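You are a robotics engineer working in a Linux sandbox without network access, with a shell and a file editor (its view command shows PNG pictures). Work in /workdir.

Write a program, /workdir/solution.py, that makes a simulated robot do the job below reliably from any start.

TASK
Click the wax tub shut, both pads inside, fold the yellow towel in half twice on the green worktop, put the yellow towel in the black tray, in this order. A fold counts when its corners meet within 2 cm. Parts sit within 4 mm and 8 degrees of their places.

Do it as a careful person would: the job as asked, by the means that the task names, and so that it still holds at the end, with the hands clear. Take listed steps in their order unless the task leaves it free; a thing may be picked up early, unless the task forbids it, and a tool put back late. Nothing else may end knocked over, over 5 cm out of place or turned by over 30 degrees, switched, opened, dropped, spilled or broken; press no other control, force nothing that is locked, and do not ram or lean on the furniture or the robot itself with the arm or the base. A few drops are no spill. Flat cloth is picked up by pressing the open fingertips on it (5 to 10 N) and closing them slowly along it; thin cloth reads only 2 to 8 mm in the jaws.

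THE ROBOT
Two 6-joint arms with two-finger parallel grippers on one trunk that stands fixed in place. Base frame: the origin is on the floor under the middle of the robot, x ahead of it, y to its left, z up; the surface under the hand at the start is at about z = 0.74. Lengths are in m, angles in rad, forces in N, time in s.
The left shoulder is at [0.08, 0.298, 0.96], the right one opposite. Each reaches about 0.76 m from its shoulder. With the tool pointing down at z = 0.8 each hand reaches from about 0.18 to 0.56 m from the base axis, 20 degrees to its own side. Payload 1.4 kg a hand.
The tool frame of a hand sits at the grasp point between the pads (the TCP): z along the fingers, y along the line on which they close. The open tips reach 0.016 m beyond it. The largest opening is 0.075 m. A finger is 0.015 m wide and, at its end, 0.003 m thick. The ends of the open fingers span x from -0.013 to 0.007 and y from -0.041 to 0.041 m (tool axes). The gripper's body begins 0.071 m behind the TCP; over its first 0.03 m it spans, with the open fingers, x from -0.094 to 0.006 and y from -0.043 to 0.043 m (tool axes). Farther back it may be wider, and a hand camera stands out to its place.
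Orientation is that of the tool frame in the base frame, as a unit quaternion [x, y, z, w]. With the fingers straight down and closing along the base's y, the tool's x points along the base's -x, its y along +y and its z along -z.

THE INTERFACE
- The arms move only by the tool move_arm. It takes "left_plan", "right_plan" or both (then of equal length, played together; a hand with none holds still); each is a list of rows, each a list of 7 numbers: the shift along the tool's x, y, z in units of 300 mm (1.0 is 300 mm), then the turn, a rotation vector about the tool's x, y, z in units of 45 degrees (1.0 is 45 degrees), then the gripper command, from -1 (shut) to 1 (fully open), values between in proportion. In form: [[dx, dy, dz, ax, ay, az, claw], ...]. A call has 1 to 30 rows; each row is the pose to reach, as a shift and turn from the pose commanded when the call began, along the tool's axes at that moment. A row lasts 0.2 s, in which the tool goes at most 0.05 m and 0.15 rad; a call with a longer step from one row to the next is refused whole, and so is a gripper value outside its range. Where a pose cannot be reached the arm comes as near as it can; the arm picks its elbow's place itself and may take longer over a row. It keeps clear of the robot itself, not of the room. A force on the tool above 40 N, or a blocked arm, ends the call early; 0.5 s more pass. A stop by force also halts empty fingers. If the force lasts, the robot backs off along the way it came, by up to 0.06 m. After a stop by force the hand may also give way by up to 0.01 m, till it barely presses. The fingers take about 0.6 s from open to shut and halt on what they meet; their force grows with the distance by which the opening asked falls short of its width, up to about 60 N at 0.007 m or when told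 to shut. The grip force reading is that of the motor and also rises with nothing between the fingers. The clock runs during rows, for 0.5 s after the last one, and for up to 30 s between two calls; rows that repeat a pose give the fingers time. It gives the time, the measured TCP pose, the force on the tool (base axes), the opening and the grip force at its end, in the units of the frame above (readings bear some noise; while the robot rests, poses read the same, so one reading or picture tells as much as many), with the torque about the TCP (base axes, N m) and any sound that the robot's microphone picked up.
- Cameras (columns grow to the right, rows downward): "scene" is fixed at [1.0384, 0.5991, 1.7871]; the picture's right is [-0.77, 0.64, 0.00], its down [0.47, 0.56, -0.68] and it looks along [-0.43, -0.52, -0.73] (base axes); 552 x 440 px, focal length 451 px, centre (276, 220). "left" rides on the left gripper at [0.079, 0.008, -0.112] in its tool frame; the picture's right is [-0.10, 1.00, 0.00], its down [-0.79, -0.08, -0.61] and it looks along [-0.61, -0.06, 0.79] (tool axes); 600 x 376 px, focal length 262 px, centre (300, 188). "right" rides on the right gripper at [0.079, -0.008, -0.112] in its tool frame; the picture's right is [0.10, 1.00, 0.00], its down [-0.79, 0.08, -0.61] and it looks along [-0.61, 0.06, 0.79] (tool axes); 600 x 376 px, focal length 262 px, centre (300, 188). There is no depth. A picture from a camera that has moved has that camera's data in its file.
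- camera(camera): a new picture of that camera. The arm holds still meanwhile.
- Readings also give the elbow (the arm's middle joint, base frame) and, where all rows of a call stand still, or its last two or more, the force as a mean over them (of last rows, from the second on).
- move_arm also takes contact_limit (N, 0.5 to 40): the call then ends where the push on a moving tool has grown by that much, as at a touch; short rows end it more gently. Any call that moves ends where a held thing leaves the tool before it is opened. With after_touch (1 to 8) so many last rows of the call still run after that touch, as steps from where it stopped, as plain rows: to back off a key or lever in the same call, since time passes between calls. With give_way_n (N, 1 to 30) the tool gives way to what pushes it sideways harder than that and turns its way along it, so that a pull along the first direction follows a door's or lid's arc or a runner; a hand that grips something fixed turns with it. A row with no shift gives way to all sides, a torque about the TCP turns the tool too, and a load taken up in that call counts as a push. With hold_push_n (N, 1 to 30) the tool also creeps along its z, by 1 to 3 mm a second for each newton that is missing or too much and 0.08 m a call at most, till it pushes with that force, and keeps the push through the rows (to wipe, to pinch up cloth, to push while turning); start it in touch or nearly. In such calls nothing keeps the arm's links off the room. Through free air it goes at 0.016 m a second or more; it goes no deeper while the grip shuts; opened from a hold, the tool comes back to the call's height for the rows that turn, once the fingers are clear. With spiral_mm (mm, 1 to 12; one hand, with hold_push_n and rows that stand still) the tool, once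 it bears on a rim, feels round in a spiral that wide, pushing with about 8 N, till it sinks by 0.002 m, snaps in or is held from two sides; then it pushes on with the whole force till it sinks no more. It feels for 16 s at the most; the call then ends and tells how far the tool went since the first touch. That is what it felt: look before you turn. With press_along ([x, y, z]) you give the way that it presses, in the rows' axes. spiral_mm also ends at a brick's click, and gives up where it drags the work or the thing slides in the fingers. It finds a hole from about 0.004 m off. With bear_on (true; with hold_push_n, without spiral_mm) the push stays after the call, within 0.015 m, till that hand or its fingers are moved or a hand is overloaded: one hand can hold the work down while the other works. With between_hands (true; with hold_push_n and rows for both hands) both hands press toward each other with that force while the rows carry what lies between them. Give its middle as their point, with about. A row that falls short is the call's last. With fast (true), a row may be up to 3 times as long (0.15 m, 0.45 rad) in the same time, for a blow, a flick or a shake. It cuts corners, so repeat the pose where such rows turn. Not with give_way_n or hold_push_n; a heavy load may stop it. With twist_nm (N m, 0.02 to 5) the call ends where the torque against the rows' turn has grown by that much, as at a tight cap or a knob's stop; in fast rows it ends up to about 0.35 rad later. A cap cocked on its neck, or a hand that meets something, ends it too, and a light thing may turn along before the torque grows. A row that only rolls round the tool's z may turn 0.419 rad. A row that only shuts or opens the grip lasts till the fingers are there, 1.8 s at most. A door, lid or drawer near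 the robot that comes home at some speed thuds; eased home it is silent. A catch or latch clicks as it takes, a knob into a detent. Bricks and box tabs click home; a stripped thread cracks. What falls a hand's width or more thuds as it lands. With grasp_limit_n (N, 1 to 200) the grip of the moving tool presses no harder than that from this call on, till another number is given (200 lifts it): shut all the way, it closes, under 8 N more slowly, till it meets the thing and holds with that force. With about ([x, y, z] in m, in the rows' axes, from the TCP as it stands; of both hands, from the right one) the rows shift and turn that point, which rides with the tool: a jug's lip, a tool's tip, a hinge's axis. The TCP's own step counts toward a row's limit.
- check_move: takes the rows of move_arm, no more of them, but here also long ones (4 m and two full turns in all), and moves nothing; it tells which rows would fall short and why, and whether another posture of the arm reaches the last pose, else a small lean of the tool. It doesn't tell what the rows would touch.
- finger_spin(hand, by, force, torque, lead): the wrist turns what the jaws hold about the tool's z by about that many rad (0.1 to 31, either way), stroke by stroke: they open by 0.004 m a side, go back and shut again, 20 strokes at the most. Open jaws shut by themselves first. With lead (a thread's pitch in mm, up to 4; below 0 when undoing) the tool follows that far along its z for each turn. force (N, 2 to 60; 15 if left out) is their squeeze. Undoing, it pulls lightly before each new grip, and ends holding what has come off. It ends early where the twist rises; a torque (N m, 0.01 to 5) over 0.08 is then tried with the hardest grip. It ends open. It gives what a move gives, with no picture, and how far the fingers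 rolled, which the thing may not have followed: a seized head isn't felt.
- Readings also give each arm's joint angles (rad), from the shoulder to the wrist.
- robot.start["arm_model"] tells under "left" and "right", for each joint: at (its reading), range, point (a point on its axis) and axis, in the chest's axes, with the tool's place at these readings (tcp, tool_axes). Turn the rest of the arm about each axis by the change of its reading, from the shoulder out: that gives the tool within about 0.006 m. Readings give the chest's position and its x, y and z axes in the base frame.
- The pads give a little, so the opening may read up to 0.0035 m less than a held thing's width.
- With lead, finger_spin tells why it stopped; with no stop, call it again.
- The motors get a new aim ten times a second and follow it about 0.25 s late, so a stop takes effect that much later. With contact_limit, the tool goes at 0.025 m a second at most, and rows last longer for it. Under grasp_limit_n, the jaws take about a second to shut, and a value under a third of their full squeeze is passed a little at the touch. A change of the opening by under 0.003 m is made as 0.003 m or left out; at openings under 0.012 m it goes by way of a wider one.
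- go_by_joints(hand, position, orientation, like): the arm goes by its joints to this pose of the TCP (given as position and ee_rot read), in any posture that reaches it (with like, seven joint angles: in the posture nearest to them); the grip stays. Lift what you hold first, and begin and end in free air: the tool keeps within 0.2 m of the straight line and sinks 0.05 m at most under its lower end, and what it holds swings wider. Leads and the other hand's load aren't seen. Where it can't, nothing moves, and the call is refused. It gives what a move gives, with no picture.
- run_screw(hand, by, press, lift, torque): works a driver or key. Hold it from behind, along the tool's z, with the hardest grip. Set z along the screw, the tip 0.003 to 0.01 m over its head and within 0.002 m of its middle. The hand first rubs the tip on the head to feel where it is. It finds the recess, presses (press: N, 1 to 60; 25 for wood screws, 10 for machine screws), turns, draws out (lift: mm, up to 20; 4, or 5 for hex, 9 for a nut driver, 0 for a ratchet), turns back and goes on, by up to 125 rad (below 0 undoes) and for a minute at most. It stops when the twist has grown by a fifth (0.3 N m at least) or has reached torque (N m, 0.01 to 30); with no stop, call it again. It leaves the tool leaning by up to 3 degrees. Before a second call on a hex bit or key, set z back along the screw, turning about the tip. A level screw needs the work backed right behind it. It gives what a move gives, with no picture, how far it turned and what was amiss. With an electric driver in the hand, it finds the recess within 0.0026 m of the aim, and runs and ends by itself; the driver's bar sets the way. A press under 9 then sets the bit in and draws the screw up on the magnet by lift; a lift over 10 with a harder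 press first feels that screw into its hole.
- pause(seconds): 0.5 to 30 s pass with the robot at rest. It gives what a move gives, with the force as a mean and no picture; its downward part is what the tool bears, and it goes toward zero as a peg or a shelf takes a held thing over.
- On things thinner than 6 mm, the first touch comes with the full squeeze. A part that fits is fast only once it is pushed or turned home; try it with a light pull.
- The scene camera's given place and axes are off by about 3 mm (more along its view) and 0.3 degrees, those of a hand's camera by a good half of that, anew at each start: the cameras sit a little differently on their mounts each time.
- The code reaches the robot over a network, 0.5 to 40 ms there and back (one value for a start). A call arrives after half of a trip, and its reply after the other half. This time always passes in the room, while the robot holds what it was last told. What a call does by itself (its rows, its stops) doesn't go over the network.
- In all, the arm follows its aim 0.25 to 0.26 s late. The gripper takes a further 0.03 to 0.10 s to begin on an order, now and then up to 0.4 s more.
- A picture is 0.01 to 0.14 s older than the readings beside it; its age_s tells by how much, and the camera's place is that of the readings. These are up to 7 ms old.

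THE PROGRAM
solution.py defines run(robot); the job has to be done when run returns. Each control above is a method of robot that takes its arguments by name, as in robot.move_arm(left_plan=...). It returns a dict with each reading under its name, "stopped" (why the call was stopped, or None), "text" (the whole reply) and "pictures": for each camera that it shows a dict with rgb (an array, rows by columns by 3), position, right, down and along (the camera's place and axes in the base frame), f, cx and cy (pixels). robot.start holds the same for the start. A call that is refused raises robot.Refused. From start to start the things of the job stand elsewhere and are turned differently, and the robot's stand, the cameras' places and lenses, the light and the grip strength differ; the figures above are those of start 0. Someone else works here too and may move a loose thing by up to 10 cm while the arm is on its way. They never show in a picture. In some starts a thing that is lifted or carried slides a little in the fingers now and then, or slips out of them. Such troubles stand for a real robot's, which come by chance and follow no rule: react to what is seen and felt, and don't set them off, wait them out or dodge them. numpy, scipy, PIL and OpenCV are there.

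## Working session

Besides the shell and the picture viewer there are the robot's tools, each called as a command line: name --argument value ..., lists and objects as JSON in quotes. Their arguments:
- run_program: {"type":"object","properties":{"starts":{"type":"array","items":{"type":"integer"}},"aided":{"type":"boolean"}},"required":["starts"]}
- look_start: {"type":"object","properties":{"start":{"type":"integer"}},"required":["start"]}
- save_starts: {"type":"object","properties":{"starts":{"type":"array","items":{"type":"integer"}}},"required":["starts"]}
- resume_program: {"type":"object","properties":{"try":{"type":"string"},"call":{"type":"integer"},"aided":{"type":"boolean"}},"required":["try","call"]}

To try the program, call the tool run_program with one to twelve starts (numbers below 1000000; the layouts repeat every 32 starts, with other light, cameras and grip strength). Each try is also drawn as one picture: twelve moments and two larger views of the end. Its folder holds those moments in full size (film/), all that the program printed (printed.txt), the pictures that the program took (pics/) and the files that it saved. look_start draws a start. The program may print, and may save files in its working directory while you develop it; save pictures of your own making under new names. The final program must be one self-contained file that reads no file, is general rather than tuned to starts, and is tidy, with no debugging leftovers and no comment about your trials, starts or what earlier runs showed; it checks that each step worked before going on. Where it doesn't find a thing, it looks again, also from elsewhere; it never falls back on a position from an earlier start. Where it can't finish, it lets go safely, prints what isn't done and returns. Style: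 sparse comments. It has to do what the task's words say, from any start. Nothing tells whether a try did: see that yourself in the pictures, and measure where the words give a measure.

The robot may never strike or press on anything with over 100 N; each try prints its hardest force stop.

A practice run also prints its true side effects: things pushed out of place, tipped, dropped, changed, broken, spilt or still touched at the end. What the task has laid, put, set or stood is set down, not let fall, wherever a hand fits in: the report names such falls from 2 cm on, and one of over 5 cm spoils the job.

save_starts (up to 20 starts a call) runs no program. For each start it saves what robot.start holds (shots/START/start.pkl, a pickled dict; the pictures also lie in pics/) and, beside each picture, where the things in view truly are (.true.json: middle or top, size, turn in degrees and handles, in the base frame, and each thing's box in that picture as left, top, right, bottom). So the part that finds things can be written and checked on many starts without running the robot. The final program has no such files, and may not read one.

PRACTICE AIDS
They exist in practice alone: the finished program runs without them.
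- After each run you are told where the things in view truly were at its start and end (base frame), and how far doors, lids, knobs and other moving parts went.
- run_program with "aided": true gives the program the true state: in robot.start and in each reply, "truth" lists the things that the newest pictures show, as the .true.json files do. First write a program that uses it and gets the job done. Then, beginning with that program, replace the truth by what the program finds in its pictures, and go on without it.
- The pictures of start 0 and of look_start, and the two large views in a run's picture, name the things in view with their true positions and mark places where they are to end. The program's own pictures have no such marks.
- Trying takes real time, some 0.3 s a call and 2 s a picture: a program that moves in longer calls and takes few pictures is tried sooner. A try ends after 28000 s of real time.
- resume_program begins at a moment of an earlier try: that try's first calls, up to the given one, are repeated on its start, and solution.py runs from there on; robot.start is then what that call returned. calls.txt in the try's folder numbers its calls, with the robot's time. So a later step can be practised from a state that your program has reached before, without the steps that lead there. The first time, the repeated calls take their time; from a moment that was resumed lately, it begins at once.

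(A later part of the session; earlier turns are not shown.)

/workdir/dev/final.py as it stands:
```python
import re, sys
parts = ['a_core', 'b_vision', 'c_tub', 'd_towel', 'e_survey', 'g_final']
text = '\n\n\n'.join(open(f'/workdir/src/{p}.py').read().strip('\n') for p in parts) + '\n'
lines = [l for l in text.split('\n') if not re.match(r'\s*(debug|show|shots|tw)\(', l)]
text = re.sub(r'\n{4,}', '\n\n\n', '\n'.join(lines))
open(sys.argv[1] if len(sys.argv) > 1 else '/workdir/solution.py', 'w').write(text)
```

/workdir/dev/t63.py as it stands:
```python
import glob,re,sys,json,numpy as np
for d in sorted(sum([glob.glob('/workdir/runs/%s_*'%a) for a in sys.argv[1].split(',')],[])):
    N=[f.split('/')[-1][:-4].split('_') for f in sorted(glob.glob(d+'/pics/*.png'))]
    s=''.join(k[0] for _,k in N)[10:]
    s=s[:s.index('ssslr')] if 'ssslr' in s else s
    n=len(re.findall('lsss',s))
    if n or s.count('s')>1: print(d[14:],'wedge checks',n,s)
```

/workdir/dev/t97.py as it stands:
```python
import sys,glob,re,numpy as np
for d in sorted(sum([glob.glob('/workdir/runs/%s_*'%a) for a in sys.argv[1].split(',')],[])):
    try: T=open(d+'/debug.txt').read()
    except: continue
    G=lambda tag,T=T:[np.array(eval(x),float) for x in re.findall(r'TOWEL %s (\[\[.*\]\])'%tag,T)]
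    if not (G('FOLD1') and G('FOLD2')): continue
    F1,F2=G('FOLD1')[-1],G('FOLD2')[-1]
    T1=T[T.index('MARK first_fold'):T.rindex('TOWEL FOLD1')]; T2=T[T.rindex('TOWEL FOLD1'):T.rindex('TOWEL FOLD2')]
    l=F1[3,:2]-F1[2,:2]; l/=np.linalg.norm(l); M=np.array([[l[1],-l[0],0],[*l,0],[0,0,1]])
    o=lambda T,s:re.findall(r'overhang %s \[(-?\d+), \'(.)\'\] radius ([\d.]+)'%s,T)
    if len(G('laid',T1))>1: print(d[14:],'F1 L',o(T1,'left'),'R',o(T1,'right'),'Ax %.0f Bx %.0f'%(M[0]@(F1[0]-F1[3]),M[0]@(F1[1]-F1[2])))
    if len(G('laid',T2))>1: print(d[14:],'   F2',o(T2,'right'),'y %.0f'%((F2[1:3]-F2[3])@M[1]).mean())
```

run_program --starts '[734,735,736,737,738,739,740,741,742,743,744,745]' --aided true

```text
start 734: the program ran to its end; ended at 156 s after 133 calls; force stops 0; side effects: none; picture: runs/190_start734/film.png
truly, at the start (base frame, m): wax tub middle [0.39, 0.443, 0.772], turned 144.0 degrees; wax pad middle [0.443, 0.243, 0.748], turned -154.0 degrees; wax pad middle [0.509, 0.465, 0.748], turned -168.0 degrees; tub lid middle [0.354, 0.268, 0.747], turned 89.0 degrees; yellow towel middle [0.463, 0.004, 0.744], its own corners [[0.264, 0.147, 0.744], [0.31, -0.193, 0.743], [0.664, -0.148, 0.745], [0.614, 0.204, 0.744]], 98% lying open; green worktop top [0.552, 0.0, 0.74], turned -90.0 degrees; black tray top [0.41, -0.35, 0.744], turned -90.0 degrees; black tray middle [0.41, -0.35, 0.76], turned -90.0 degrees
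truly, at the end (base frame, m): wax tub middle [0.39, 0.443, 0.772], turned 144.0 degrees; wax pad middle [0.443, 0.243, 0.748], turned -154.0 degrees; wax pad middle [0.509, 0.465, 0.748], turned -168.0 degrees; tub lid middle [0.354, 0.268, 0.747], turned 89.0 degrees; yellow towel middle [0.418, -0.357, 0.756], its own corners [[0.488, -0.264, 0.752], [0.493, -0.254, 0.751], [0.496, -0.265, 0.763], [0.49, -0.268, 0.747]], 27% lying open; green worktop top [0.552, 0.0, 0.74], turned -90.0 degrees; black tray top [0.41, -0.35, 0.744], turned -90.0 degrees; black tray middle [0.41, -0.35, 0.76], turned -90.0 degrees

start 735: the program ran to its end; ended at 168 s after 140 calls; force stops 0; side effects: none; picture: runs/190_start735/film.png
truly, at the start (base frame, m): wax tub middle [0.368, 0.225, 0.772], turned -10.0 degrees; wax pad middle [0.62, 0.329, 0.748], turned -20.0 degrees; wax pad middle [0.517, 0.229, 0.748], turned 91.0 degrees; tub lid middle [0.566, 0.424, 0.747], turned 30.0 degrees; yellow towel middle [0.558, -0.002, 0.744], its own corners [[0.361, 0.144, 0.744], [0.402, -0.197, 0.743], [0.757, -0.157, 0.745], [0.711, 0.196, 0.744]], 98% lying open; green worktop top [0.652, -0.05, 0.74], turned -90.0 degrees; black tray top [0.51, -0.4, 0.744], turned -90.0 degrees
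truly, at the end (base frame, m): wax tub middle [0.368, 0.225, 0.772], turned -10.0 degrees; wax pad middle [0.62, 0.329, 0.748], turned -20.0 degrees; wax pad middle [0.517, 0.229, 0.748], turned 91.0 degrees; tub lid middle [0.566, 0.424, 0.747], turned 30.0 degrees; yellow towel middle [0.515, -0.406, 0.756], its own corners [[0.589, -0.312, 0.752], [0.592, -0.305, 0.755], [0.597, -0.321, 0.764], [0.589, -0.315, 0.747]], 27% lying open; green worktop top [0.652, -0.05, 0.74], turned -90.0 degrees; black tray top [0.51, -0.4, 0.744], turned -90.0 degrees; black tray middle [0.51, -0.4, 0.76], turned -90.0 degrees

start 736: the program ran to its end; ended at 140 s after 135 calls; force stops 0; side effects: none; picture: runs/190_start736/film.png
truly, at the start (base frame, m): wax tub middle [0.521, 0.421, 0.772], turned -122.0 degrees; wax pad middle [0.546, 0.19, 0.748], turned -23.0 degrees; wax pad middle [0.328, 0.356, 0.748], turned 1.0 degrees; tub lid middle [0.442, 0.222, 0.747], turned 128.0 degrees; yellow towel middle [0.498, -0.047, 0.744], its own corners [[0.304, 0.104, 0.744], [0.338, -0.238, 0.743], [0.693, -0.206, 0.745], [0.656, 0.147, 0.744]], 97% lying open; green worktop top [0.602, -0.05, 0.74], turned -90.0 degrees; black tray top [0.46, -0.4, 0.744], turned -90.0 degrees
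truly, at the end (base frame, m): wax tub middle [0.521, 0.421, 0.772], turned -122.0 degrees; wax pad middle [0.546, 0.19, 0.748], turned -23.0 degrees; wax pad middle [0.328, 0.356, 0.748], turned 1.0 degrees; tub lid middle [0.442, 0.222, 0.747], turned 128.0 degrees; yellow towel middle [0.465, -0.408, 0.756], its own corners [[0.545, -0.317, 0.752], [0.543, -0.309, 0.756], [0.549, -0.326, 0.765], [0.542, -0.317, 0.747]], 27% lying open; green worktop top [0.602, -0.05, 0.74], turned -90.0 degrees; black tray top [0.46, -0.4, 0.744], turned -90.0 degrees; black tray middle [0.46, -0.4, 0.76], turned -90.0 degrees

start 737: the program ran to its end; ended at 160 s after 137 calls; force stops 0; side effects: none; picture: runs/190_start737/film.png
truly, at the start (base frame, m): wax tub middle [0.474, 0.49, 0.772], turned -164.0 degrees; wax pad middle [0.36, 0.364, 0.748], turned -97.0 degrees; wax pad middle [0.516, 0.244, 0.748], turned 112.0 degrees; tub lid middle [0.497, 0.383, 0.747], turned -170.0 degrees; yellow towel middle [0.548, 0.026, 0.744], its own corners [[0.344, 0.162, 0.744], [0.402, -0.176, 0.743], [0.754, -0.119, 0.745], [0.692, 0.231, 0.744]], 98% lying open; green worktop top [0.652, 0.0, 0.74], turned -90.0 degrees; black tray top [0.51, -0.35, 0.744], turned -90.0 degrees; black tray middle [0.51, -0.35, 0.76], turned -90.0 degrees
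truly, at the end (base frame, m): wax tub middle [0.474, 0.49, 0.772], turned -164.0 degrees; wax pad middle [0.36, 0.364, 0.748], turned -97.0 degrees; wax pad middle [0.516, 0.244, 0.748], turned 112.0 degrees; tub lid middle [0.497, 0.383, 0.747], turned -170.0 degrees; yellow towel middle [0.512, -0.36, 0.756], its own corners [[0.585, -0.265, 0.753], [0.578, -0.253, 0.754], [0.585, -0.268, 0.764], [0.585, -0.265, 0.747]], 26% lying open; green worktop top [0.652, 0.0, 0.74], turned -90.0 degrees; black tray top [0.51, -0.35, 0.744], turned -90.0 degrees; black tray middle [0.51, -0.35, 0.76], turned -90.0 degrees

start 738: the program ran to its end; ended at 155 s after 131 calls; force stops 0; side effects: none; picture: runs/190_start738/film.png
truly, at the start (base frame, m): wax tub middle [0.426, 0.425, 0.772], turned 135.0 degrees; wax pad middle [0.539, 0.415, 0.748], turned 43.0 degrees; wax pad middle [0.638, 0.208, 0.748], turned -52.0 degrees; tub lid middle [0.418, 0.275, 0.747], turned 55.0 degrees; yellow towel middle [0.516, -0.048, 0.744], its own corners [[0.322, 0.102, 0.744], [0.357, -0.24, 0.743], [0.712, -0.206, 0.745], [0.673, 0.147, 0.744]], 98% lying open; green worktop top [0.602, -0.05, 0.74], turned -90.0 degrees; black tray top [0.46, -0.4, 0.744], turned -90.0 degrees
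truly, at the end (base frame, m): wax tub middle [0.426, 0.425, 0.772], turned 135.0 degrees; wax pad middle [0.539, 0.415, 0.748], turned 43.0 degrees; wax pad middle [0.638, 0.208, 0.748], turned -52.0 degrees; tub lid middle [0.418, 0.275, 0.747], turned 55.0 degrees; yellow towel middle [0.463, -0.4, 0.756], its own corners [[0.54, -0.305, 0.752], [0.535, -0.299, 0.756], [0.539, -0.314, 0.764], [0.54, -0.31, 0.747]], 26% lying open; green worktop top [0.602, -0.05, 0.74], turned -90.0 degrees; black tray top [0.46, -0.4, 0.744], turned -90.0 degrees; black tray middle [0.46, -0.4, 0.76], turned -90.0 degrees

start 739: the program ran to its end; ended at 164 s after 137 calls; force stops 0; side effects: none; picture: runs/190_start739/film.png
truly, at the start (base frame, m): wax tub middle [0.405, 0.176, 0.772], turned 116.0 degrees; wax pad middle [0.29, 0.117, 0.748], turned -167.0 degrees; wax pad middle [0.628, 0.195, 0.748], turned -116.0 degrees; tub lid middle [0.517, 0.326, 0.747], turned -112.0 degrees; yellow towel middle [0.489, -0.134, 0.744], its own corners [[0.281, -0.003, 0.744], [0.348, -0.34, 0.743], [0.699, -0.273, 0.745], [0.627, 0.075, 0.744]], 98% lying open; green worktop top [0.602, -0.15, 0.74], turned -90.0 degrees; black tray top [0.46, -0.5, 0.744], turned -90.0 degrees
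truly, at the end (base frame, m): wax tub middle [0.405, 0.176, 0.772], turned 116.0 degrees; wax pad middle [0.29, 0.117, 0.748], turned -167.0 degrees; wax pad middle [0.628, 0.195, 0.748], turned -116.0 degrees; tub lid middle [0.517, 0.326, 0.747], turned -112.0 degrees; yellow towel middle [0.464, -0.511, 0.756], its own corners [[0.542, -0.42, 0.752], [0.539, -0.408, 0.755], [0.543, -0.421, 0.764], [0.542, -0.422, 0.747]], 26% lying open; green worktop top [0.602, -0.15, 0.74], turned -90.0 degrees; black tray top [0.46, -0.5, 0.744], turned -90.0 degrees; black tray middle [0.46, -0.5, 0.76], turned -90.0 degrees

start 740: the program ran to its end; ended at 153 s after 136 calls; force stops 0; side effects: none; picture: runs/190_start740/film.png
truly, at the start (base frame, m): wax tub middle [0.419, 0.174, 0.772], turned 169.0 degrees; wax pad middle [0.602, 0.212, 0.748], turned 180.0 degrees; wax pad middle [0.515, 0.113, 0.748], turned 36.0 degrees; tub lid middle [0.298, 0.3, 0.747], turned 16.0 degrees; yellow towel middle [0.476, -0.146, 0.744], its own corners [[0.281, 0.003, 0.744], [0.318, -0.339, 0.743], [0.673, -0.303, 0.745], [0.632, 0.05, 0.744]], 98% lying open; green worktop top [0.602, -0.15, 0.74], turned -90.0 degrees; black tray top [0.46, -0.5, 0.744], turned -90.0 degrees; red tray middle [0.36, 0.76, 0.753], turned -90.0 degrees
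truly, at the end (base frame, m): wax tub middle [0.419, 0.174, 0.772], turned 169.0 degrees; wax pad middle [0.602, 0.212, 0.748], turned 180.0 degrees; wax pad middle [0.515, 0.113, 0.748], turned 36.0 degrees; tub lid middle [0.298, 0.3, 0.747], turned 16.0 degrees; yellow towel middle [0.462, -0.502, 0.756], its own corners [[0.542, -0.41, 0.752], [0.54, -0.404, 0.756], [0.544, -0.418, 0.765], [0.541, -0.414, 0.747]], 26% lying open; green worktop top [0.602, -0.15, 0.74], turned -90.0 degrees; black tray top [0.46, -0.5, 0.744], turned -90.0 degrees; black tray middle [0.46, -0.5, 0.76], turned -90.0 degrees; red tray middle [0.36, 0.76, 0.753], turned -90.0 degrees

start 741: the program ran to its end; ended at 151 s after 133 calls; force stops 0; side effects: none; picture: runs/190_start741/film.png
truly, at the start (base frame, m): wax tub middle [0.343, 0.304, 0.772], turned -173.0 degrees; wax pad middle [0.528, 0.32, 0.748], turned 60.0 degrees; wax pad middle [0.434, 0.446, 0.748], turned -103.0 degrees; tub lid middle [0.209, 0.316, 0.747], turned -86.0 degrees; yellow towel middle [0.45, 0.013, 0.744], its own corners [[0.25, 0.155, 0.744], [0.299, -0.185, 0.743], [0.652, -0.137, 0.745], [0.599, 0.214, 0.744]], 98% lying open; green worktop top [0.502, 0.0, 0.74], turned -90.0 degrees; black tray top [0.36, -0.35, 0.744], turned -90.0 degrees; black tray middle [0.36, -0.35, 0.76], turned -90.0 degrees
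truly, at the end (base frame, m): wax tub middle [0.343, 0.304, 0.772], turned -173.0 degrees; wax pad middle [0.528, 0.32, 0.748], turned 60.0 degrees; wax pad middle [0.434, 0.446, 0.748], turned -103.0 degrees; tub lid middle [0.209, 0.316, 0.747], turned -86.0 degrees; yellow towel middle [0.364, -0.36, 0.756], its own corners [[0.436, -0.27, 0.752], [0.44, -0.256, 0.75], [0.442, -0.265, 0.762], [0.438, -0.273, 0.747]], 27% lying open; green worktop top [0.502, 0.0, 0.74], turned -90.0 degrees; black tray top [0.36, -0.35, 0.744], turned -90.0 degrees; black tray middle [0.36, -0.35, 0.76], turned -90.0 degrees

start 742: the program ran to its end; ended at 157 s after 132 calls; force stops 0; side effects: none; picture: runs/190_start742/film.png
truly, at the start (base frame, m): wax tub middle [0.393, 0.368, 0.772], turned -162.0 degrees; wax pad middle [0.691, 0.274, 0.748], turned 167.0 degrees; wax pad middle [0.41, 0.271, 0.748], turned 81.0 degrees; tub lid middle [0.443, 0.183, 0.747], turned 58.0 degrees; yellow towel middle [0.58, -0.044, 0.744], its own corners [[0.381, 0.1, 0.744], [0.426, -0.24, 0.743], [0.781, -0.196, 0.745], [0.731, 0.156, 0.744]], 98% lying open; green worktop top [0.652, -0.05, 0.74], turned -90.0 degrees; black tray top [0.51, -0.4, 0.744], turned -90.0 degrees
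truly, at the end (base frame, m): wax tub middle [0.393, 0.368, 0.772], turned -162.0 degrees; wax pad middle [0.691, 0.274, 0.748], turned 167.0 degrees; wax pad middle [0.41, 0.271, 0.748], turned 81.0 degrees; tub lid middle [0.443, 0.183, 0.747], turned 58.0 degrees; yellow towel middle [0.514, -0.404, 0.756], its own corners [[0.596, -0.322, 0.752], [0.592, -0.303, 0.755], [0.599, -0.317, 0.761], [0.595, -0.319, 0.747]], 27% lying open; green worktop top [0.652, -0.05, 0.74], turned -90.0 degrees; black tray top [0.51, -0.4, 0.744], turned -90.0 degrees; black tray middle [0.51, -0.4, 0.76], turned -90.0 degrees

start 743: the program ran to its end; ended at 150 s after 130 calls; force stops 0; side effects: none; picture: runs/190_start743/film.png
truly, at the start (base frame, m): wax tub middle [0.348, 0.074, 0.772], turned -9.0 degrees; wax pad middle [0.602, 0.16, 0.748], turned -11.0 degrees; wax pad middle [0.492, 0.323, 0.748], turned -154.0 degrees; tub lid middle [0.326, 0.177, 0.747], turned -41.0 degrees; yellow towel middle [0.472, -0.128, 0.744], its own corners [[0.272, 0.014, 0.744], [0.32, -0.326, 0.743], [0.674, -0.278, 0.745], [0.621, 0.073, 0.744]], 98% lying open; green worktop top [0.602, -0.15, 0.74], turned -90.0 degrees; black tray top [0.46, -0.5, 0.744], turned -90.0 degrees
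truly, at the end (base frame, m): wax tub middle [0.348, 0.074, 0.772], turned -9.0 degrees; wax pad middle [0.602, 0.16, 0.748], turned -11.0 degrees; wax pad middle [0.492, 0.323, 0.748], turned -154.0 degrees; tub lid middle [0.326, 0.177, 0.747], turned -41.0 degrees; yellow towel middle [0.463, -0.501, 0.756], its own corners [[0.544, -0.411, 0.752], [0.544, -0.406, 0.757], [0.549, -0.42, 0.765], [0.544, -0.412, 0.747]], 26% lying open; green worktop top [0.602, -0.15, 0.74], turned -90.0 degrees; black tray top [0.46, -0.5, 0.744], turned -90.0 degrees; black tray middle [0.46, -0.5, 0.76], turned -90.0 degrees; red tray middle [0.36, 0.76, 0.753], turned -90.0 degrees

start 744: the program ran to its end; ended at 152 s after 133 calls; force stops 0; side effects: none; picture: runs/190_start744/film.png
truly, at the start (base frame, m): wax tub middle [0.557, 0.339, 0.772], turned 72.0 degrees; wax pad middle [0.404, 0.113, 0.748], turned 67.0 degrees; wax pad middle [0.491, 0.164, 0.748], turned -9.0 degrees; tub lid middle [0.35, 0.249, 0.747], turned 66.0 degrees; yellow towel middle [0.513, -0.146, 0.744], its own corners [[0.32, 0.005, 0.744], [0.352, -0.336, 0.743], [0.708, -0.306, 0.745], [0.672, 0.048, 0.744]], 97% lying open; green worktop top [0.602, -0.15, 0.74], turned -90.0 degrees; black tray top [0.46, -0.5, 0.744], turned -90.0 degrees
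truly, at the end (base frame, m): wax tub middle [0.557, 0.339, 0.772], turned 72.0 degrees; wax pad middle [0.404, 0.113, 0.748], turned 67.0 degrees; wax pad middle [0.491, 0.164, 0.748], turned -9.0 degrees; tub lid middle [0.35, 0.249, 0.747], turned 66.0 degrees; yellow towel middle [0.469, -0.507, 0.756], its own corners [[0.542, -0.41, 0.753], [0.537, -0.403, 0.756], [0.543, -0.417, 0.765], [0.542, -0.41, 0.747]], 26% lying open; green worktop top [0.602, -0.15, 0.74], turned -90.0 degrees; black tray top [0.46, -0.5, 0.744], turned -90.0 degrees; black tray middle [0.46, -0.5, 0.76], turned -90.0 degrees

start 745: the program ran to its end; ended at 157 s after 133 calls; force stops 0; side effects: none; picture: runs/190_start745/film.png
truly, at the start (base frame, m): wax tub middle [0.337, 0.311, 0.772], turned 58.0 degrees; wax pad middle [0.194, 0.422, 0.748], turned -1.0 degrees; wax pad middle [0.479, 0.297, 0.748], turned -117.0 degrees; tub lid middle [0.306, 0.437, 0.747], turned -92.0 degrees; yellow towel middle [0.501, 0.014, 0.744], its own corners [[0.3, 0.155, 0.744], [0.351, -0.185, 0.743], [0.704, -0.135, 0.745], [0.649, 0.216, 0.744]], 97% lying open; green worktop top [0.502, 0.0, 0.74], turned -90.0 degrees; black tray top [0.36, -0.35, 0.744], turned -90.0 degrees; black tray middle [0.36, -0.35, 0.76], turned -90.0 degrees
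truly, at the end (base frame, m): wax tub middle [0.337, 0.311, 0.772], turned 58.0 degrees; wax pad middle [0.194, 0.422, 0.748], turned -1.0 degrees; wax pad middle [0.479, 0.297, 0.748], turned -117.0 degrees; tub lid middle [0.306, 0.437, 0.747], turned -92.0 degrees; yellow towel middle [0.364, -0.354, 0.756], its own corners [[0.439, -0.258, 0.752], [0.439, -0.253, 0.757], [0.44, -0.267, 0.765], [0.437, -0.26, 0.747]], 26% lying open; green worktop top [0.502, 0.0, 0.74], turned -90.0 degrees; black tray top [0.36, -0.35, 0.744], turned -90.0 degrees; black tray middle [0.36, -0.35, 0.76], turned -90.0 degrees
```

```bash
cd /workdir; python3 dev/t60.py 190 | head -3; python3 dev/t90.py 190; grep -h beyond runs/190_*/debug.txt | tr '\n' ' '; python3 dev/t97.py 190 | tail -20
```

```text
12
Ax1 -1.0(2.0) Ay1 -0.2(2.2) Az1 8.7(3.0) Bx1 4.1(5.1) By1 13.0(2.4) Bz1 12.3(3.1) Ax2 -0.1(2.3) Ay2 0.1(2.0) Az2 5.4(0.6) Bx2 -1.6(3.8) By2 7.0(3.9) Bz2 6.7(2.8) Cx2 -4.7(1.7) Cy2 -1.5(4.4) Cz2 19.1(3.0) Ax 0.2(1.4) Ay 1.8(2.2) Az 5.2(0.4) Bx -1.1(3.3) By 11.0(3.5) Bz 7.8(2.1) Cx 3.4(2.7) Cy -2.8(5.0) Cz 16.9(1.3) gy2 8.4(2.7) gy 13.8(2.0) gx2 3.1(4.4) gx -4.5(1.8)
gy2 = -0.89 By1 +20.00   res 1.6
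12
190_start736 18.0 BC grips 1 lays 1 [8] f1 [ 2.  -0.2  3.   9.8] laid [ -7.9 -39.4 -17.6 -66.6] F2 [ 4.  -0.4 -1.3  7.2 -2.4 -3.8] S [ 3.  0.  1.  8.  7. -9.]
190_start742 19.4 AB grips 1 lays 1 [24] f1 [-0.5 -4.  -2.6 10.4] laid [ -8.1   0.1  -8.8 -50.3] F2 [-0.5 -4.  -7.8 17.2 -4.3  5.6] S [ 1. -3. -3. 16.  4.  2.]
all mean 15.9  >18 2 >20 0  3D>20 2
one grip 12 mean 15.9  >18 2 >20 0  3D>20 2
no err 0 mean 15.8  >18 2 >20 0  3D>20 1
no err 1 mean 15.0  >18 1 >20 0  3D>20 1
-4 -2 mean 15.5  >18 2 >20 0  3D>20 4
-4 0 mean 16.1  >18 2 >20 1  3D>20 2
-4 2 mean 16.8  >18 3 >20 1  3D>20 2
-2 -2 mean 15.4  >18 2 >20 0  3D>20 4
-2 0 mean 15.9  >18 2 >20 0  3D>20 2
-2 2 mean 16.6  >18 3 >20 1  3D>20 2
0 -2 mean 15.3  >18 1 >20 0  3D>20 5
0 0 mean 15.9  >18 2 >20 0  3D>20 2
0 2 mean 16.6  >18 3 >20 1  3D>20 2
2 -2 mean 15.4  >18 1 >20 0  3D>20 5
2 0 mean 15.9  >18 2 >20 0  3D>20 3
2 2 mean 16.6  >18 3 >20 1  3D>20 4
B x laid sd 3.6 F2 sd 3.8  release 5.4 +- 2.9  stow 0.5 +- 2.4
B y laid sd 17.5 F2 sd 3.9  release 23.6 +- 17.0  stow 4.0 +- 2.3
C x laid sd 4.1 F2 sd 1.7  release 11.9 +- 3.4  stow 8.2 +- 2.7
C y laid sd 7.3 F2 sd 4.4  release 60.1 +- 5.9  stow -1.4 +- 2.6
ov 16.083333333333332 6.197557762717683 [ 0.3 -2.2] 0.4803131470680494 3.9840172615488685 lays [ 0 11  1] grips [ 0 12]
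  91.2 beyond 26.5   91.3 beyond 22.7   82.3 beyond 28.0  101.3 beyond 24.6   95.3 beyond 23.9  105.7 beyond 28.7   96.0 beyond 26.2   89.6 beyond 22.3   91.7 beyond 23.5   84.3 beyond 31.6   90.0 beyond 26.9   91.1 beyond 23.7 190_start735    F2 [('34', 'h', '152.3'), ('25', 'h', '142.5')] y 1
```

```bash
cd /workdir; python3 dev/final.py; python3 -m py_compile solution.py; grep -nE "debug|P\.get|truth|true_foot|show\(|shots\(|open\(|tw\(" solution.py; awk 'length>140' solution.py | wc -l; wc -l solution.py; cp solution.py dev/final_v18.py; rm -rf dev/src_v18; cp -r src dev/src_v18
```

```text
0
1520 solution.py
```

run_program --starts '[1215,1216,1217,1218,1219,1220,1222,1223,1224,1225,1226,1227]'

```text
start 1215: the program ran to its end; ended at 293 s after 238 calls; force stops 0; side effects: none; picture: runs/191_start1215/film.png
truly, at the start (base frame, m): wax tub middle [0.368, 0.225, 0.772], turned -10.0 degrees; wax pad middle [0.62, 0.329, 0.748], turned -20.0 degrees; wax pad middle [0.517, 0.229, 0.748], turned 91.0 degrees; tub lid middle [0.566, 0.424, 0.747], turned 30.0 degrees; yellow towel middle [0.558, -0.002, 0.744], its own corners [[0.361, 0.144, 0.744], [0.402, -0.197, 0.743], [0.757, -0.157, 0.745], [0.711, 0.196, 0.744]], 98% lying open; green worktop top [0.652, -0.05, 0.74], turned -90.0 degrees; black tray top [0.51, -0.4, 0.744], turned -90.0 degrees
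truly, at the end (base frame, m): wax tub middle [0.366, 0.221, 0.772], turned -9.0 degrees; tub lid middle [0.366, 0.221, 0.799], turned 2.0 degrees; yellow towel middle [0.518, -0.407, 0.756], its own corners [[0.596, -0.314, 0.752], [0.588, -0.304, 0.757], [0.595, -0.319, 0.763], [0.595, -0.316, 0.747]], 26% lying open; green worktop top [0.652, -0.05, 0.74], turned -90.0 degrees; black tray top [0.51, -0.4, 0.744], turned -90.0 degrees; black tray middle [0.51, -0.4, 0.76], turned -90.0 degrees

start 1216: the program ran to its end; ended at 352 s after 298 calls; force stops 0; side effects: none; picture: runs/191_start1216/film.png
truly, at the start (base frame, m): wax tub middle [0.521, 0.421, 0.772], turned -122.0 degrees; wax pad middle [0.546, 0.19, 0.748], turned -23.0 degrees; wax pad middle [0.328, 0.356, 0.748], turned 1.0 degrees; tub lid middle [0.442, 0.222, 0.747], turned 128.0 degrees; yellow towel middle [0.498, -0.047, 0.744], its own corners [[0.304, 0.104, 0.744], [0.338, -0.238, 0.743], [0.693, -0.206, 0.745], [0.656, 0.147, 0.744]], 97% lying open; green worktop top [0.602, -0.05, 0.74], turned -90.0 degrees; black tray top [0.46, -0.4, 0.744], turned -90.0 degrees
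truly, at the end (base frame, m): wax tub middle [0.521, 0.422, 0.772], turned -122.0 degrees; tub lid middle [0.521, 0.422, 0.799], turned -10.0 degrees; yellow towel middle [0.458, -0.409, 0.756], its own corners [[0.539, -0.324, 0.752], [0.533, -0.307, 0.75], [0.539, -0.319, 0.762], [0.537, -0.324, 0.747]], 27% lying open; green worktop top [0.602, -0.05, 0.74], turned -90.0 degrees; black tray top [0.46, -0.4, 0.744], turned -90.0 degrees; black tray middle [0.46, -0.4, 0.76], turned -90.0 degrees

start 1217: the program ran to its end; ended at 272 s after 239 calls; force stops 0; side effects: none; picture: runs/191_start1217/film.png
truly, at the start (base frame, m): wax tub middle [0.474, 0.49, 0.772], turned -164.0 degrees; wax pad middle [0.36, 0.364, 0.748], turned -97.0 degrees; wax pad middle [0.516, 0.244, 0.748], turned 112.0 degrees; tub lid middle [0.497, 0.383, 0.747], turned -170.0 degrees; yellow towel middle [0.548, 0.026, 0.744], its own corners [[0.344, 0.162, 0.744], [0.402, -0.176, 0.743], [0.754, -0.119, 0.745], [0.692, 0.231, 0.744]], 98% lying open; green worktop top [0.652, 0.0, 0.74], turned -90.0 degrees; black tray top [0.51, -0.35, 0.744], turned -90.0 degrees
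truly, at the end (base frame, m): wax tub middle [0.474, 0.49, 0.772], turned -165.0 degrees; tub lid middle [0.474, 0.49, 0.799], turned 144.0 degrees; yellow towel middle [0.515, -0.355, 0.756], its own corners [[0.594, -0.261, 0.752], [0.588, -0.253, 0.756], [0.592, -0.267, 0.764], [0.594, -0.266, 0.747]], 26% lying open; green worktop top [0.652, 0.0, 0.74], turned -90.0 degrees; black tray top [0.51, -0.35, 0.744], turned -90.0 degrees; black tray middle [0.51, -0.35, 0.76], turned -90.0 degrees

start 1218: the program ran to its end; ended at 293 s after 263 calls; force stops 0; side effects: none; picture: runs/191_start1218/film.png
truly, at the start (base frame, m): wax tub middle [0.426, 0.425, 0.772], turned 135.0 degrees; wax pad middle [0.539, 0.415, 0.748], turned 43.0 degrees; wax pad middle [0.638, 0.208, 0.748], turned -52.0 degrees; tub lid middle [0.418, 0.275, 0.747], turned 55.0 degrees; yellow towel middle [0.516, -0.048, 0.744], its own corners [[0.322, 0.102, 0.744], [0.357, -0.24, 0.743], [0.712, -0.206, 0.745], [0.673, 0.147, 0.744]], 98% lying open; green worktop top [0.602, -0.05, 0.74], turned -90.0 degrees; black tray top [0.46, -0.4, 0.744], turned -90.0 degrees; red tray middle [0.36, 0.86, 0.753], turned -90.0 degrees
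truly, at the end (base frame, m): wax tub middle [0.425, 0.425, 0.772], turned 135.0 degrees; tub lid middle [0.425, 0.425, 0.799], turned 78.0 degrees; yellow towel middle [0.46, -0.403, 0.756], its own corners [[0.538, -0.31, 0.753], [0.532, -0.303, 0.755], [0.538, -0.316, 0.764], [0.537, -0.309, 0.747]], 26% lying open; green worktop top [0.602, -0.05, 0.74], turned -90.0 degrees; black tray top [0.46, -0.4, 0.744], turned -90.0 degrees; black tray middle [0.46, -0.4, 0.76], turned -90.0 degrees

start 1219: the program ran to its end; ended at 295 s after 258 calls; force stops 0; side effects: none; picture: runs/191_start1219/film.png
truly, at the start (base frame, m): wax tub middle [0.405, 0.176, 0.772], turned 116.0 degrees; wax pad middle [0.29, 0.117, 0.748], turned -167.0 degrees; wax pad middle [0.628, 0.195, 0.748], turned -116.0 degrees; tub lid middle [0.517, 0.326, 0.747], turned -112.0 degrees; yellow towel middle [0.489, -0.134, 0.744], its own corners [[0.281, -0.003, 0.744], [0.348, -0.34, 0.743], [0.699, -0.273, 0.745], [0.627, 0.075, 0.744]], 98% lying open; green worktop top [0.602, -0.15, 0.74], turned -90.0 degrees; black tray top [0.46, -0.5, 0.744], turned -90.0 degrees
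truly, at the end (base frame, m): wax tub middle [0.404, 0.176, 0.772], turned 116.0 degrees; tub lid middle [0.404, 0.176, 0.799], turned -75.0 degrees; yellow towel middle [0.471, -0.511, 0.756], its own corners [[0.551, -0.417, 0.753], [0.543, -0.412, 0.753], [0.549, -0.426, 0.764], [0.55, -0.418, 0.747]], 26% lying open; green worktop top [0.602, -0.15, 0.74], turned -90.0 degrees; black tray top [0.46, -0.5, 0.744], turned -90.0 degrees; black tray middle [0.46, -0.5, 0.76], turned -90.0 degrees

start 1220: the program ran to its end; ended at 342 s after 297 calls; force stops 0; side effects: none; picture: runs/191_start1220/film.png
truly, at the start (base frame, m): wax tub middle [0.419, 0.174, 0.772], turned 169.0 degrees; wax pad middle [0.602, 0.212, 0.748], turned 180.0 degrees; wax pad middle [0.515, 0.113, 0.748], turned 36.0 degrees; tub lid middle [0.298, 0.3, 0.747], turned 16.0 degrees; yellow towel middle [0.476, -0.146, 0.744], its own corners [[0.281, 0.003, 0.744], [0.318, -0.339, 0.743], [0.673, -0.303, 0.745], [0.632, 0.05, 0.744]], 98% lying open; green worktop top [0.602, -0.15, 0.74], turned -90.0 degrees; black tray top [0.46, -0.5, 0.744], turned -90.0 degrees; red tray middle [0.36, 0.76, 0.753], turned -90.0 degrees
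truly, at the end (base frame, m): wax tub middle [0.421, 0.173, 0.772], turned 170.0 degrees; tub lid middle [0.421, 0.173, 0.799], turned -2.0 degrees; yellow towel middle [0.459, -0.506, 0.757], its own corners [[0.534, -0.417, 0.752], [0.534, -0.406, 0.755], [0.537, -0.415, 0.765], [0.535, -0.416, 0.747]], 25% lying open; green worktop top [0.602, -0.15, 0.74], turned -90.0 degrees; black tray top [0.46, -0.5, 0.744], turned -90.0 degrees; black tray middle [0.46, -0.5, 0.76], turned -90.0 degrees

start 1222: the program ran to its end; ended at 300 s after 265 calls; force stops 0; side effects: none; picture: runs/191_start1222/film.png
truly, at the start (base frame, m): wax tub middle [0.393, 0.368, 0.772], turned -162.0 degrees; wax pad middle [0.691, 0.274, 0.748], turned 167.0 degrees; wax pad middle [0.41, 0.271, 0.748], turned 81.0 degrees; tub lid middle [0.443, 0.183, 0.747], turned 58.0 degrees; yellow towel middle [0.58, -0.044, 0.744], its own corners [[0.381, 0.1, 0.744], [0.426, -0.241, 0.743], [0.781, -0.197, 0.745], [0.731, 0.156, 0.744]], 98% lying open; green worktop top [0.652, -0.05, 0.74], turned -90.0 degrees; black tray top [0.51, -0.4, 0.744], turned -90.0 degrees
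truly, at the end (base frame, m): wax tub middle [0.484, 0.336, 0.772], turned -172.0 degrees; tub lid middle [0.484, 0.336, 0.799], turned 20.0 degrees; yellow towel middle [0.515, -0.413, 0.756], its own corners [[0.594, -0.323, 0.753], [0.59, -0.315, 0.755], [0.596, -0.329, 0.766], [0.594, -0.32, 0.747]], 26% lying open; green worktop top [0.652, -0.05, 0.74], turned -90.0 degrees; black tray top [0.51, -0.4, 0.744], turned -90.0 degrees; black tray middle [0.51, -0.4, 0.76], turned -90.0 degrees

start 1223: the program ran to its end; ended at 298 s after 267 calls; force stops 0; side effects: none; picture: runs/191_start1223/film.png
truly, at the start (base frame, m): wax tub middle [0.348, 0.074, 0.772], turned -9.0 degrees; wax pad middle [0.602, 0.16, 0.748], turned -11.0 degrees; wax pad middle [0.492, 0.323, 0.748], turned -154.0 degrees; tub lid middle [0.326, 0.177, 0.747], turned -41.0 degrees; yellow towel middle [0.472, -0.128, 0.744], its own corners [[0.272, 0.014, 0.744], [0.321, -0.326, 0.743], [0.674, -0.278, 0.745], [0.621, 0.074, 0.744]], 98% lying open; green worktop top [0.602, -0.15, 0.74], turned -90.0 degrees; black tray top [0.46, -0.5, 0.744], turned -90.0 degrees
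truly, at the end (base frame, m): wax tub middle [0.348, 0.074, 0.772], turned -9.0 degrees; tub lid middle [0.348, 0.074, 0.799], turned -94.0 degrees; yellow towel middle [0.465, -0.507, 0.756], its own corners [[0.55, -0.423, 0.753], [0.54, -0.412, 0.756], [0.556, -0.428, 0.761], [0.55, -0.417, 0.747]], 26% lying open; green worktop top [0.602, -0.15, 0.74], turned -90.0 degrees; black tray top [0.46, -0.5, 0.744], turned -90.0 degrees; black tray middle [0.46, -0.5, 0.76], turned -90.0 degrees

start 1224: the program ran to its end; ended at 310 s after 265 calls; force stops 0; side effects: none; picture: runs/191_start1224/film.png
truly, at the start (base frame, m): wax tub middle [0.557, 0.339, 0.772], turned 72.0 degrees; wax pad middle [0.404, 0.113, 0.748], turned 67.0 degrees; wax pad middle [0.491, 0.164, 0.748], turned -9.0 degrees; tub lid middle [0.35, 0.249, 0.747], turned 66.0 degrees; yellow towel middle [0.513, -0.146, 0.744], its own corners [[0.32, 0.005, 0.744], [0.352, -0.336, 0.743], [0.708, -0.306, 0.745], [0.672, 0.048, 0.744]], 97% lying open; green worktop top [0.602, -0.15, 0.74], turned -90.0 degrees; black tray top [0.46, -0.5, 0.744], turned -90.0 degrees; red tray middle [0.36, 0.76, 0.753], turned -90.0 degrees
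truly, at the end (base frame, m): wax tub middle [0.557, 0.338, 0.772], turned 73.0 degrees; tub lid middle [0.557, 0.338, 0.799], turned 0.0 degrees; yellow towel middle [0.464, -0.505, 0.756], its own corners [[0.539, -0.41, 0.753], [0.532, -0.403, 0.754], [0.541, -0.417, 0.764], [0.539, -0.41, 0.747]], 26% lying open; green worktop top [0.602, -0.15, 0.74], turned -90.0 degrees; black tray top [0.46, -0.5, 0.744], turned -90.0 degrees; black tray middle [0.46, -0.5, 0.76], turned -90.0 degrees

start 1225: the program ran to its end; ended at 326 s after 316 calls; force stops 0; side effects: none; picture: runs/191_start1225/film.png
truly, at the start (base frame, m): wax tub middle [0.337, 0.311, 0.772], turned 58.0 degrees; wax pad middle [0.194, 0.422, 0.748], turned -1.0 degrees; wax pad middle [0.479, 0.297, 0.748], turned -117.0 degrees; tub lid middle [0.306, 0.437, 0.747], turned -92.0 degrees; yellow towel middle [0.501, 0.014, 0.744], its own corners [[0.3, 0.155, 0.744], [0.351, -0.185, 0.743], [0.704, -0.135, 0.745], [0.649, 0.216, 0.744]], 97% lying open; green worktop top [0.502, 0.0, 0.74], turned -90.0 degrees; black tray top [0.36, -0.35, 0.744], turned -90.0 degrees; black tray middle [0.36, -0.35, 0.76], turned -90.0 degrees
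truly, at the end (base frame, m): wax tub middle [0.335, 0.311, 0.772], turned 58.0 degrees; tub lid middle [0.335, 0.311, 0.799], turned -120.0 degrees; yellow towel middle [0.362, -0.356, 0.756], its own corners [[0.434, -0.26, 0.752], [0.436, -0.256, 0.757], [0.441, -0.269, 0.764], [0.435, -0.262, 0.747]], 26% lying open; green worktop top [0.502, 0.0, 0.74], turned -90.0 degrees; black tray top [0.36, -0.35, 0.744], turned -90.0 degrees; black tray middle [0.36, -0.35, 0.76], turned -90.0 degrees

start 1226: the program ran to its end; ended at 296 s after 295 calls; force stops 0; side effects: none; picture: runs/191_start1226/film.png
truly, at the start (base frame, m): wax tub middle [0.26, 0.135, 0.772], turned 89.0 degrees; wax pad middle [0.366, 0.168, 0.748], turned 50.0 degrees; wax pad middle [0.507, 0.201, 0.748], turned -69.0 degrees; tub lid middle [0.209, 0.361, 0.747], turned -91.0 degrees; yellow towel middle [0.499, -0.065, 0.744], its own corners [[0.315, 0.097, 0.744], [0.327, -0.246, 0.743], [0.684, -0.236, 0.745], [0.669, 0.119, 0.744]], 98% lying open; green worktop top [0.502, -0.1, 0.74], turned -90.0 degrees; black tray top [0.36, -0.45, 0.744], turned -90.0 degrees; black tray middle [0.36, -0.45, 0.76], turned -90.0 degrees
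truly, at the end (base frame, m): wax tub middle [0.261, 0.131, 0.772], turned 81.0 degrees; tub lid middle [0.261, 0.131, 0.799], turned -156.0 degrees; yellow towel middle [0.366, -0.449, 0.756], its own corners [[0.443, -0.353, 0.752], [0.439, -0.348, 0.757], [0.442, -0.362, 0.764], [0.442, -0.356, 0.747]], 26% lying open; green worktop top [0.502, -0.1, 0.74], turned -90.0 degrees; black tray top [0.36, -0.45, 0.744], turned -90.0 degrees; black tray middle [0.36, -0.45, 0.76], turned -90.0 degrees

start 1227: the program ran to its end; ended at 262 s after 256 calls; force stops 0; side effects: none; picture: runs/191_start1227/film.png
truly, at the start (base frame, m): wax tub middle [0.314, 0.168, 0.772], turned -32.0 degrees; wax pad middle [0.527, 0.285, 0.748], turned -125.0 degrees; wax pad middle [0.435, 0.248, 0.748], turned 85.0 degrees; tub lid middle [0.469, 0.447, 0.747], turned 31.0 degrees; yellow towel middle [0.502, -0.023, 0.744], its own corners [[0.306, 0.124, 0.744], [0.345, -0.217, 0.743], [0.7, -0.178, 0.745], [0.656, 0.175, 0.744]], 98% lying open; green worktop top [0.552, -0.05, 0.74], turned -90.0 degrees; black tray top [0.41, -0.4, 0.744], turned -90.0 degrees; black tray middle [0.41, -0.4, 0.76], turned -90.0 degrees
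truly, at the end (base frame, m): wax tub middle [0.314, 0.169, 0.772], turned -32.0 degrees; tub lid middle [0.314, 0.169, 0.799], turned -17.0 degrees; yellow towel middle [0.416, -0.41, 0.756], its own corners [[0.493, -0.325, 0.752], [0.495, -0.313, 0.749], [0.498, -0.322, 0.765], [0.491, -0.322, 0.747]], 26% lying open; green worktop top [0.552, -0.05, 0.74], turned -90.0 degrees; black tray top [0.41, -0.4, 0.744], turned -90.0 degrees; black tray middle [0.41, -0.4, 0.76], turned -90.0 degrees
```

```bash
cd /workdir; for d in runs/191_*; do echo "$d: $(cat $d/printed.txt | tr '\n' '|' | cut -c1-200)"; done; python3 dev/t63.py 191; ls runs/191_start1222 runs/191_start1222/film
```

```text
runs/191_start1215: 
runs/191_start1216: 
runs/191_start1217: 
runs/191_start1218: 
runs/191_start1219: 
runs/191_start1220: 
runs/191_start1222: 
runs/191_start1223: 
runs/191_start1224: 
runs/191_start1225: 
runs/191_start1226: 
runs/191_start1227: 
191_start1216 wedge checks 1 lrlllllllllllllllllllsllllllllsssslllllllll
191_start1218 wedge checks 0 lrlllllllllllllsslllllllllllllllll
191_start1219 wedge checks 0 lrlllllllllllllsslllllllllllllllll
191_start1220 wedge checks 1 lrlllllllllllsllllllllllllllllsssslllllllll
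191_start1222 wedge checks 0 lrlslllllllllllllsslllllllllllllllll
191_start1223 wedge checks 0 lrlllllsslllllllllllllllllllllllll
191_start1225 wedge checks 1 lrlllllllllllllssllllllllllllllllsssslllllllll
191_start1226 wedge checks 0 lrlllllllllllllllllllllsslllllllll
runs/191_start1222:
calls.txt
film
film.png
pics
printed.txt
solution.py

runs/191_start1222/film:
00_0s.png
01_27s.png
02_59s.png
03_85s.png
04_112s.png
05_157s.png
06_185s.png
07_231s.png
08_264s.png
09_285s.png
10_294s.png
11_300s.png
```

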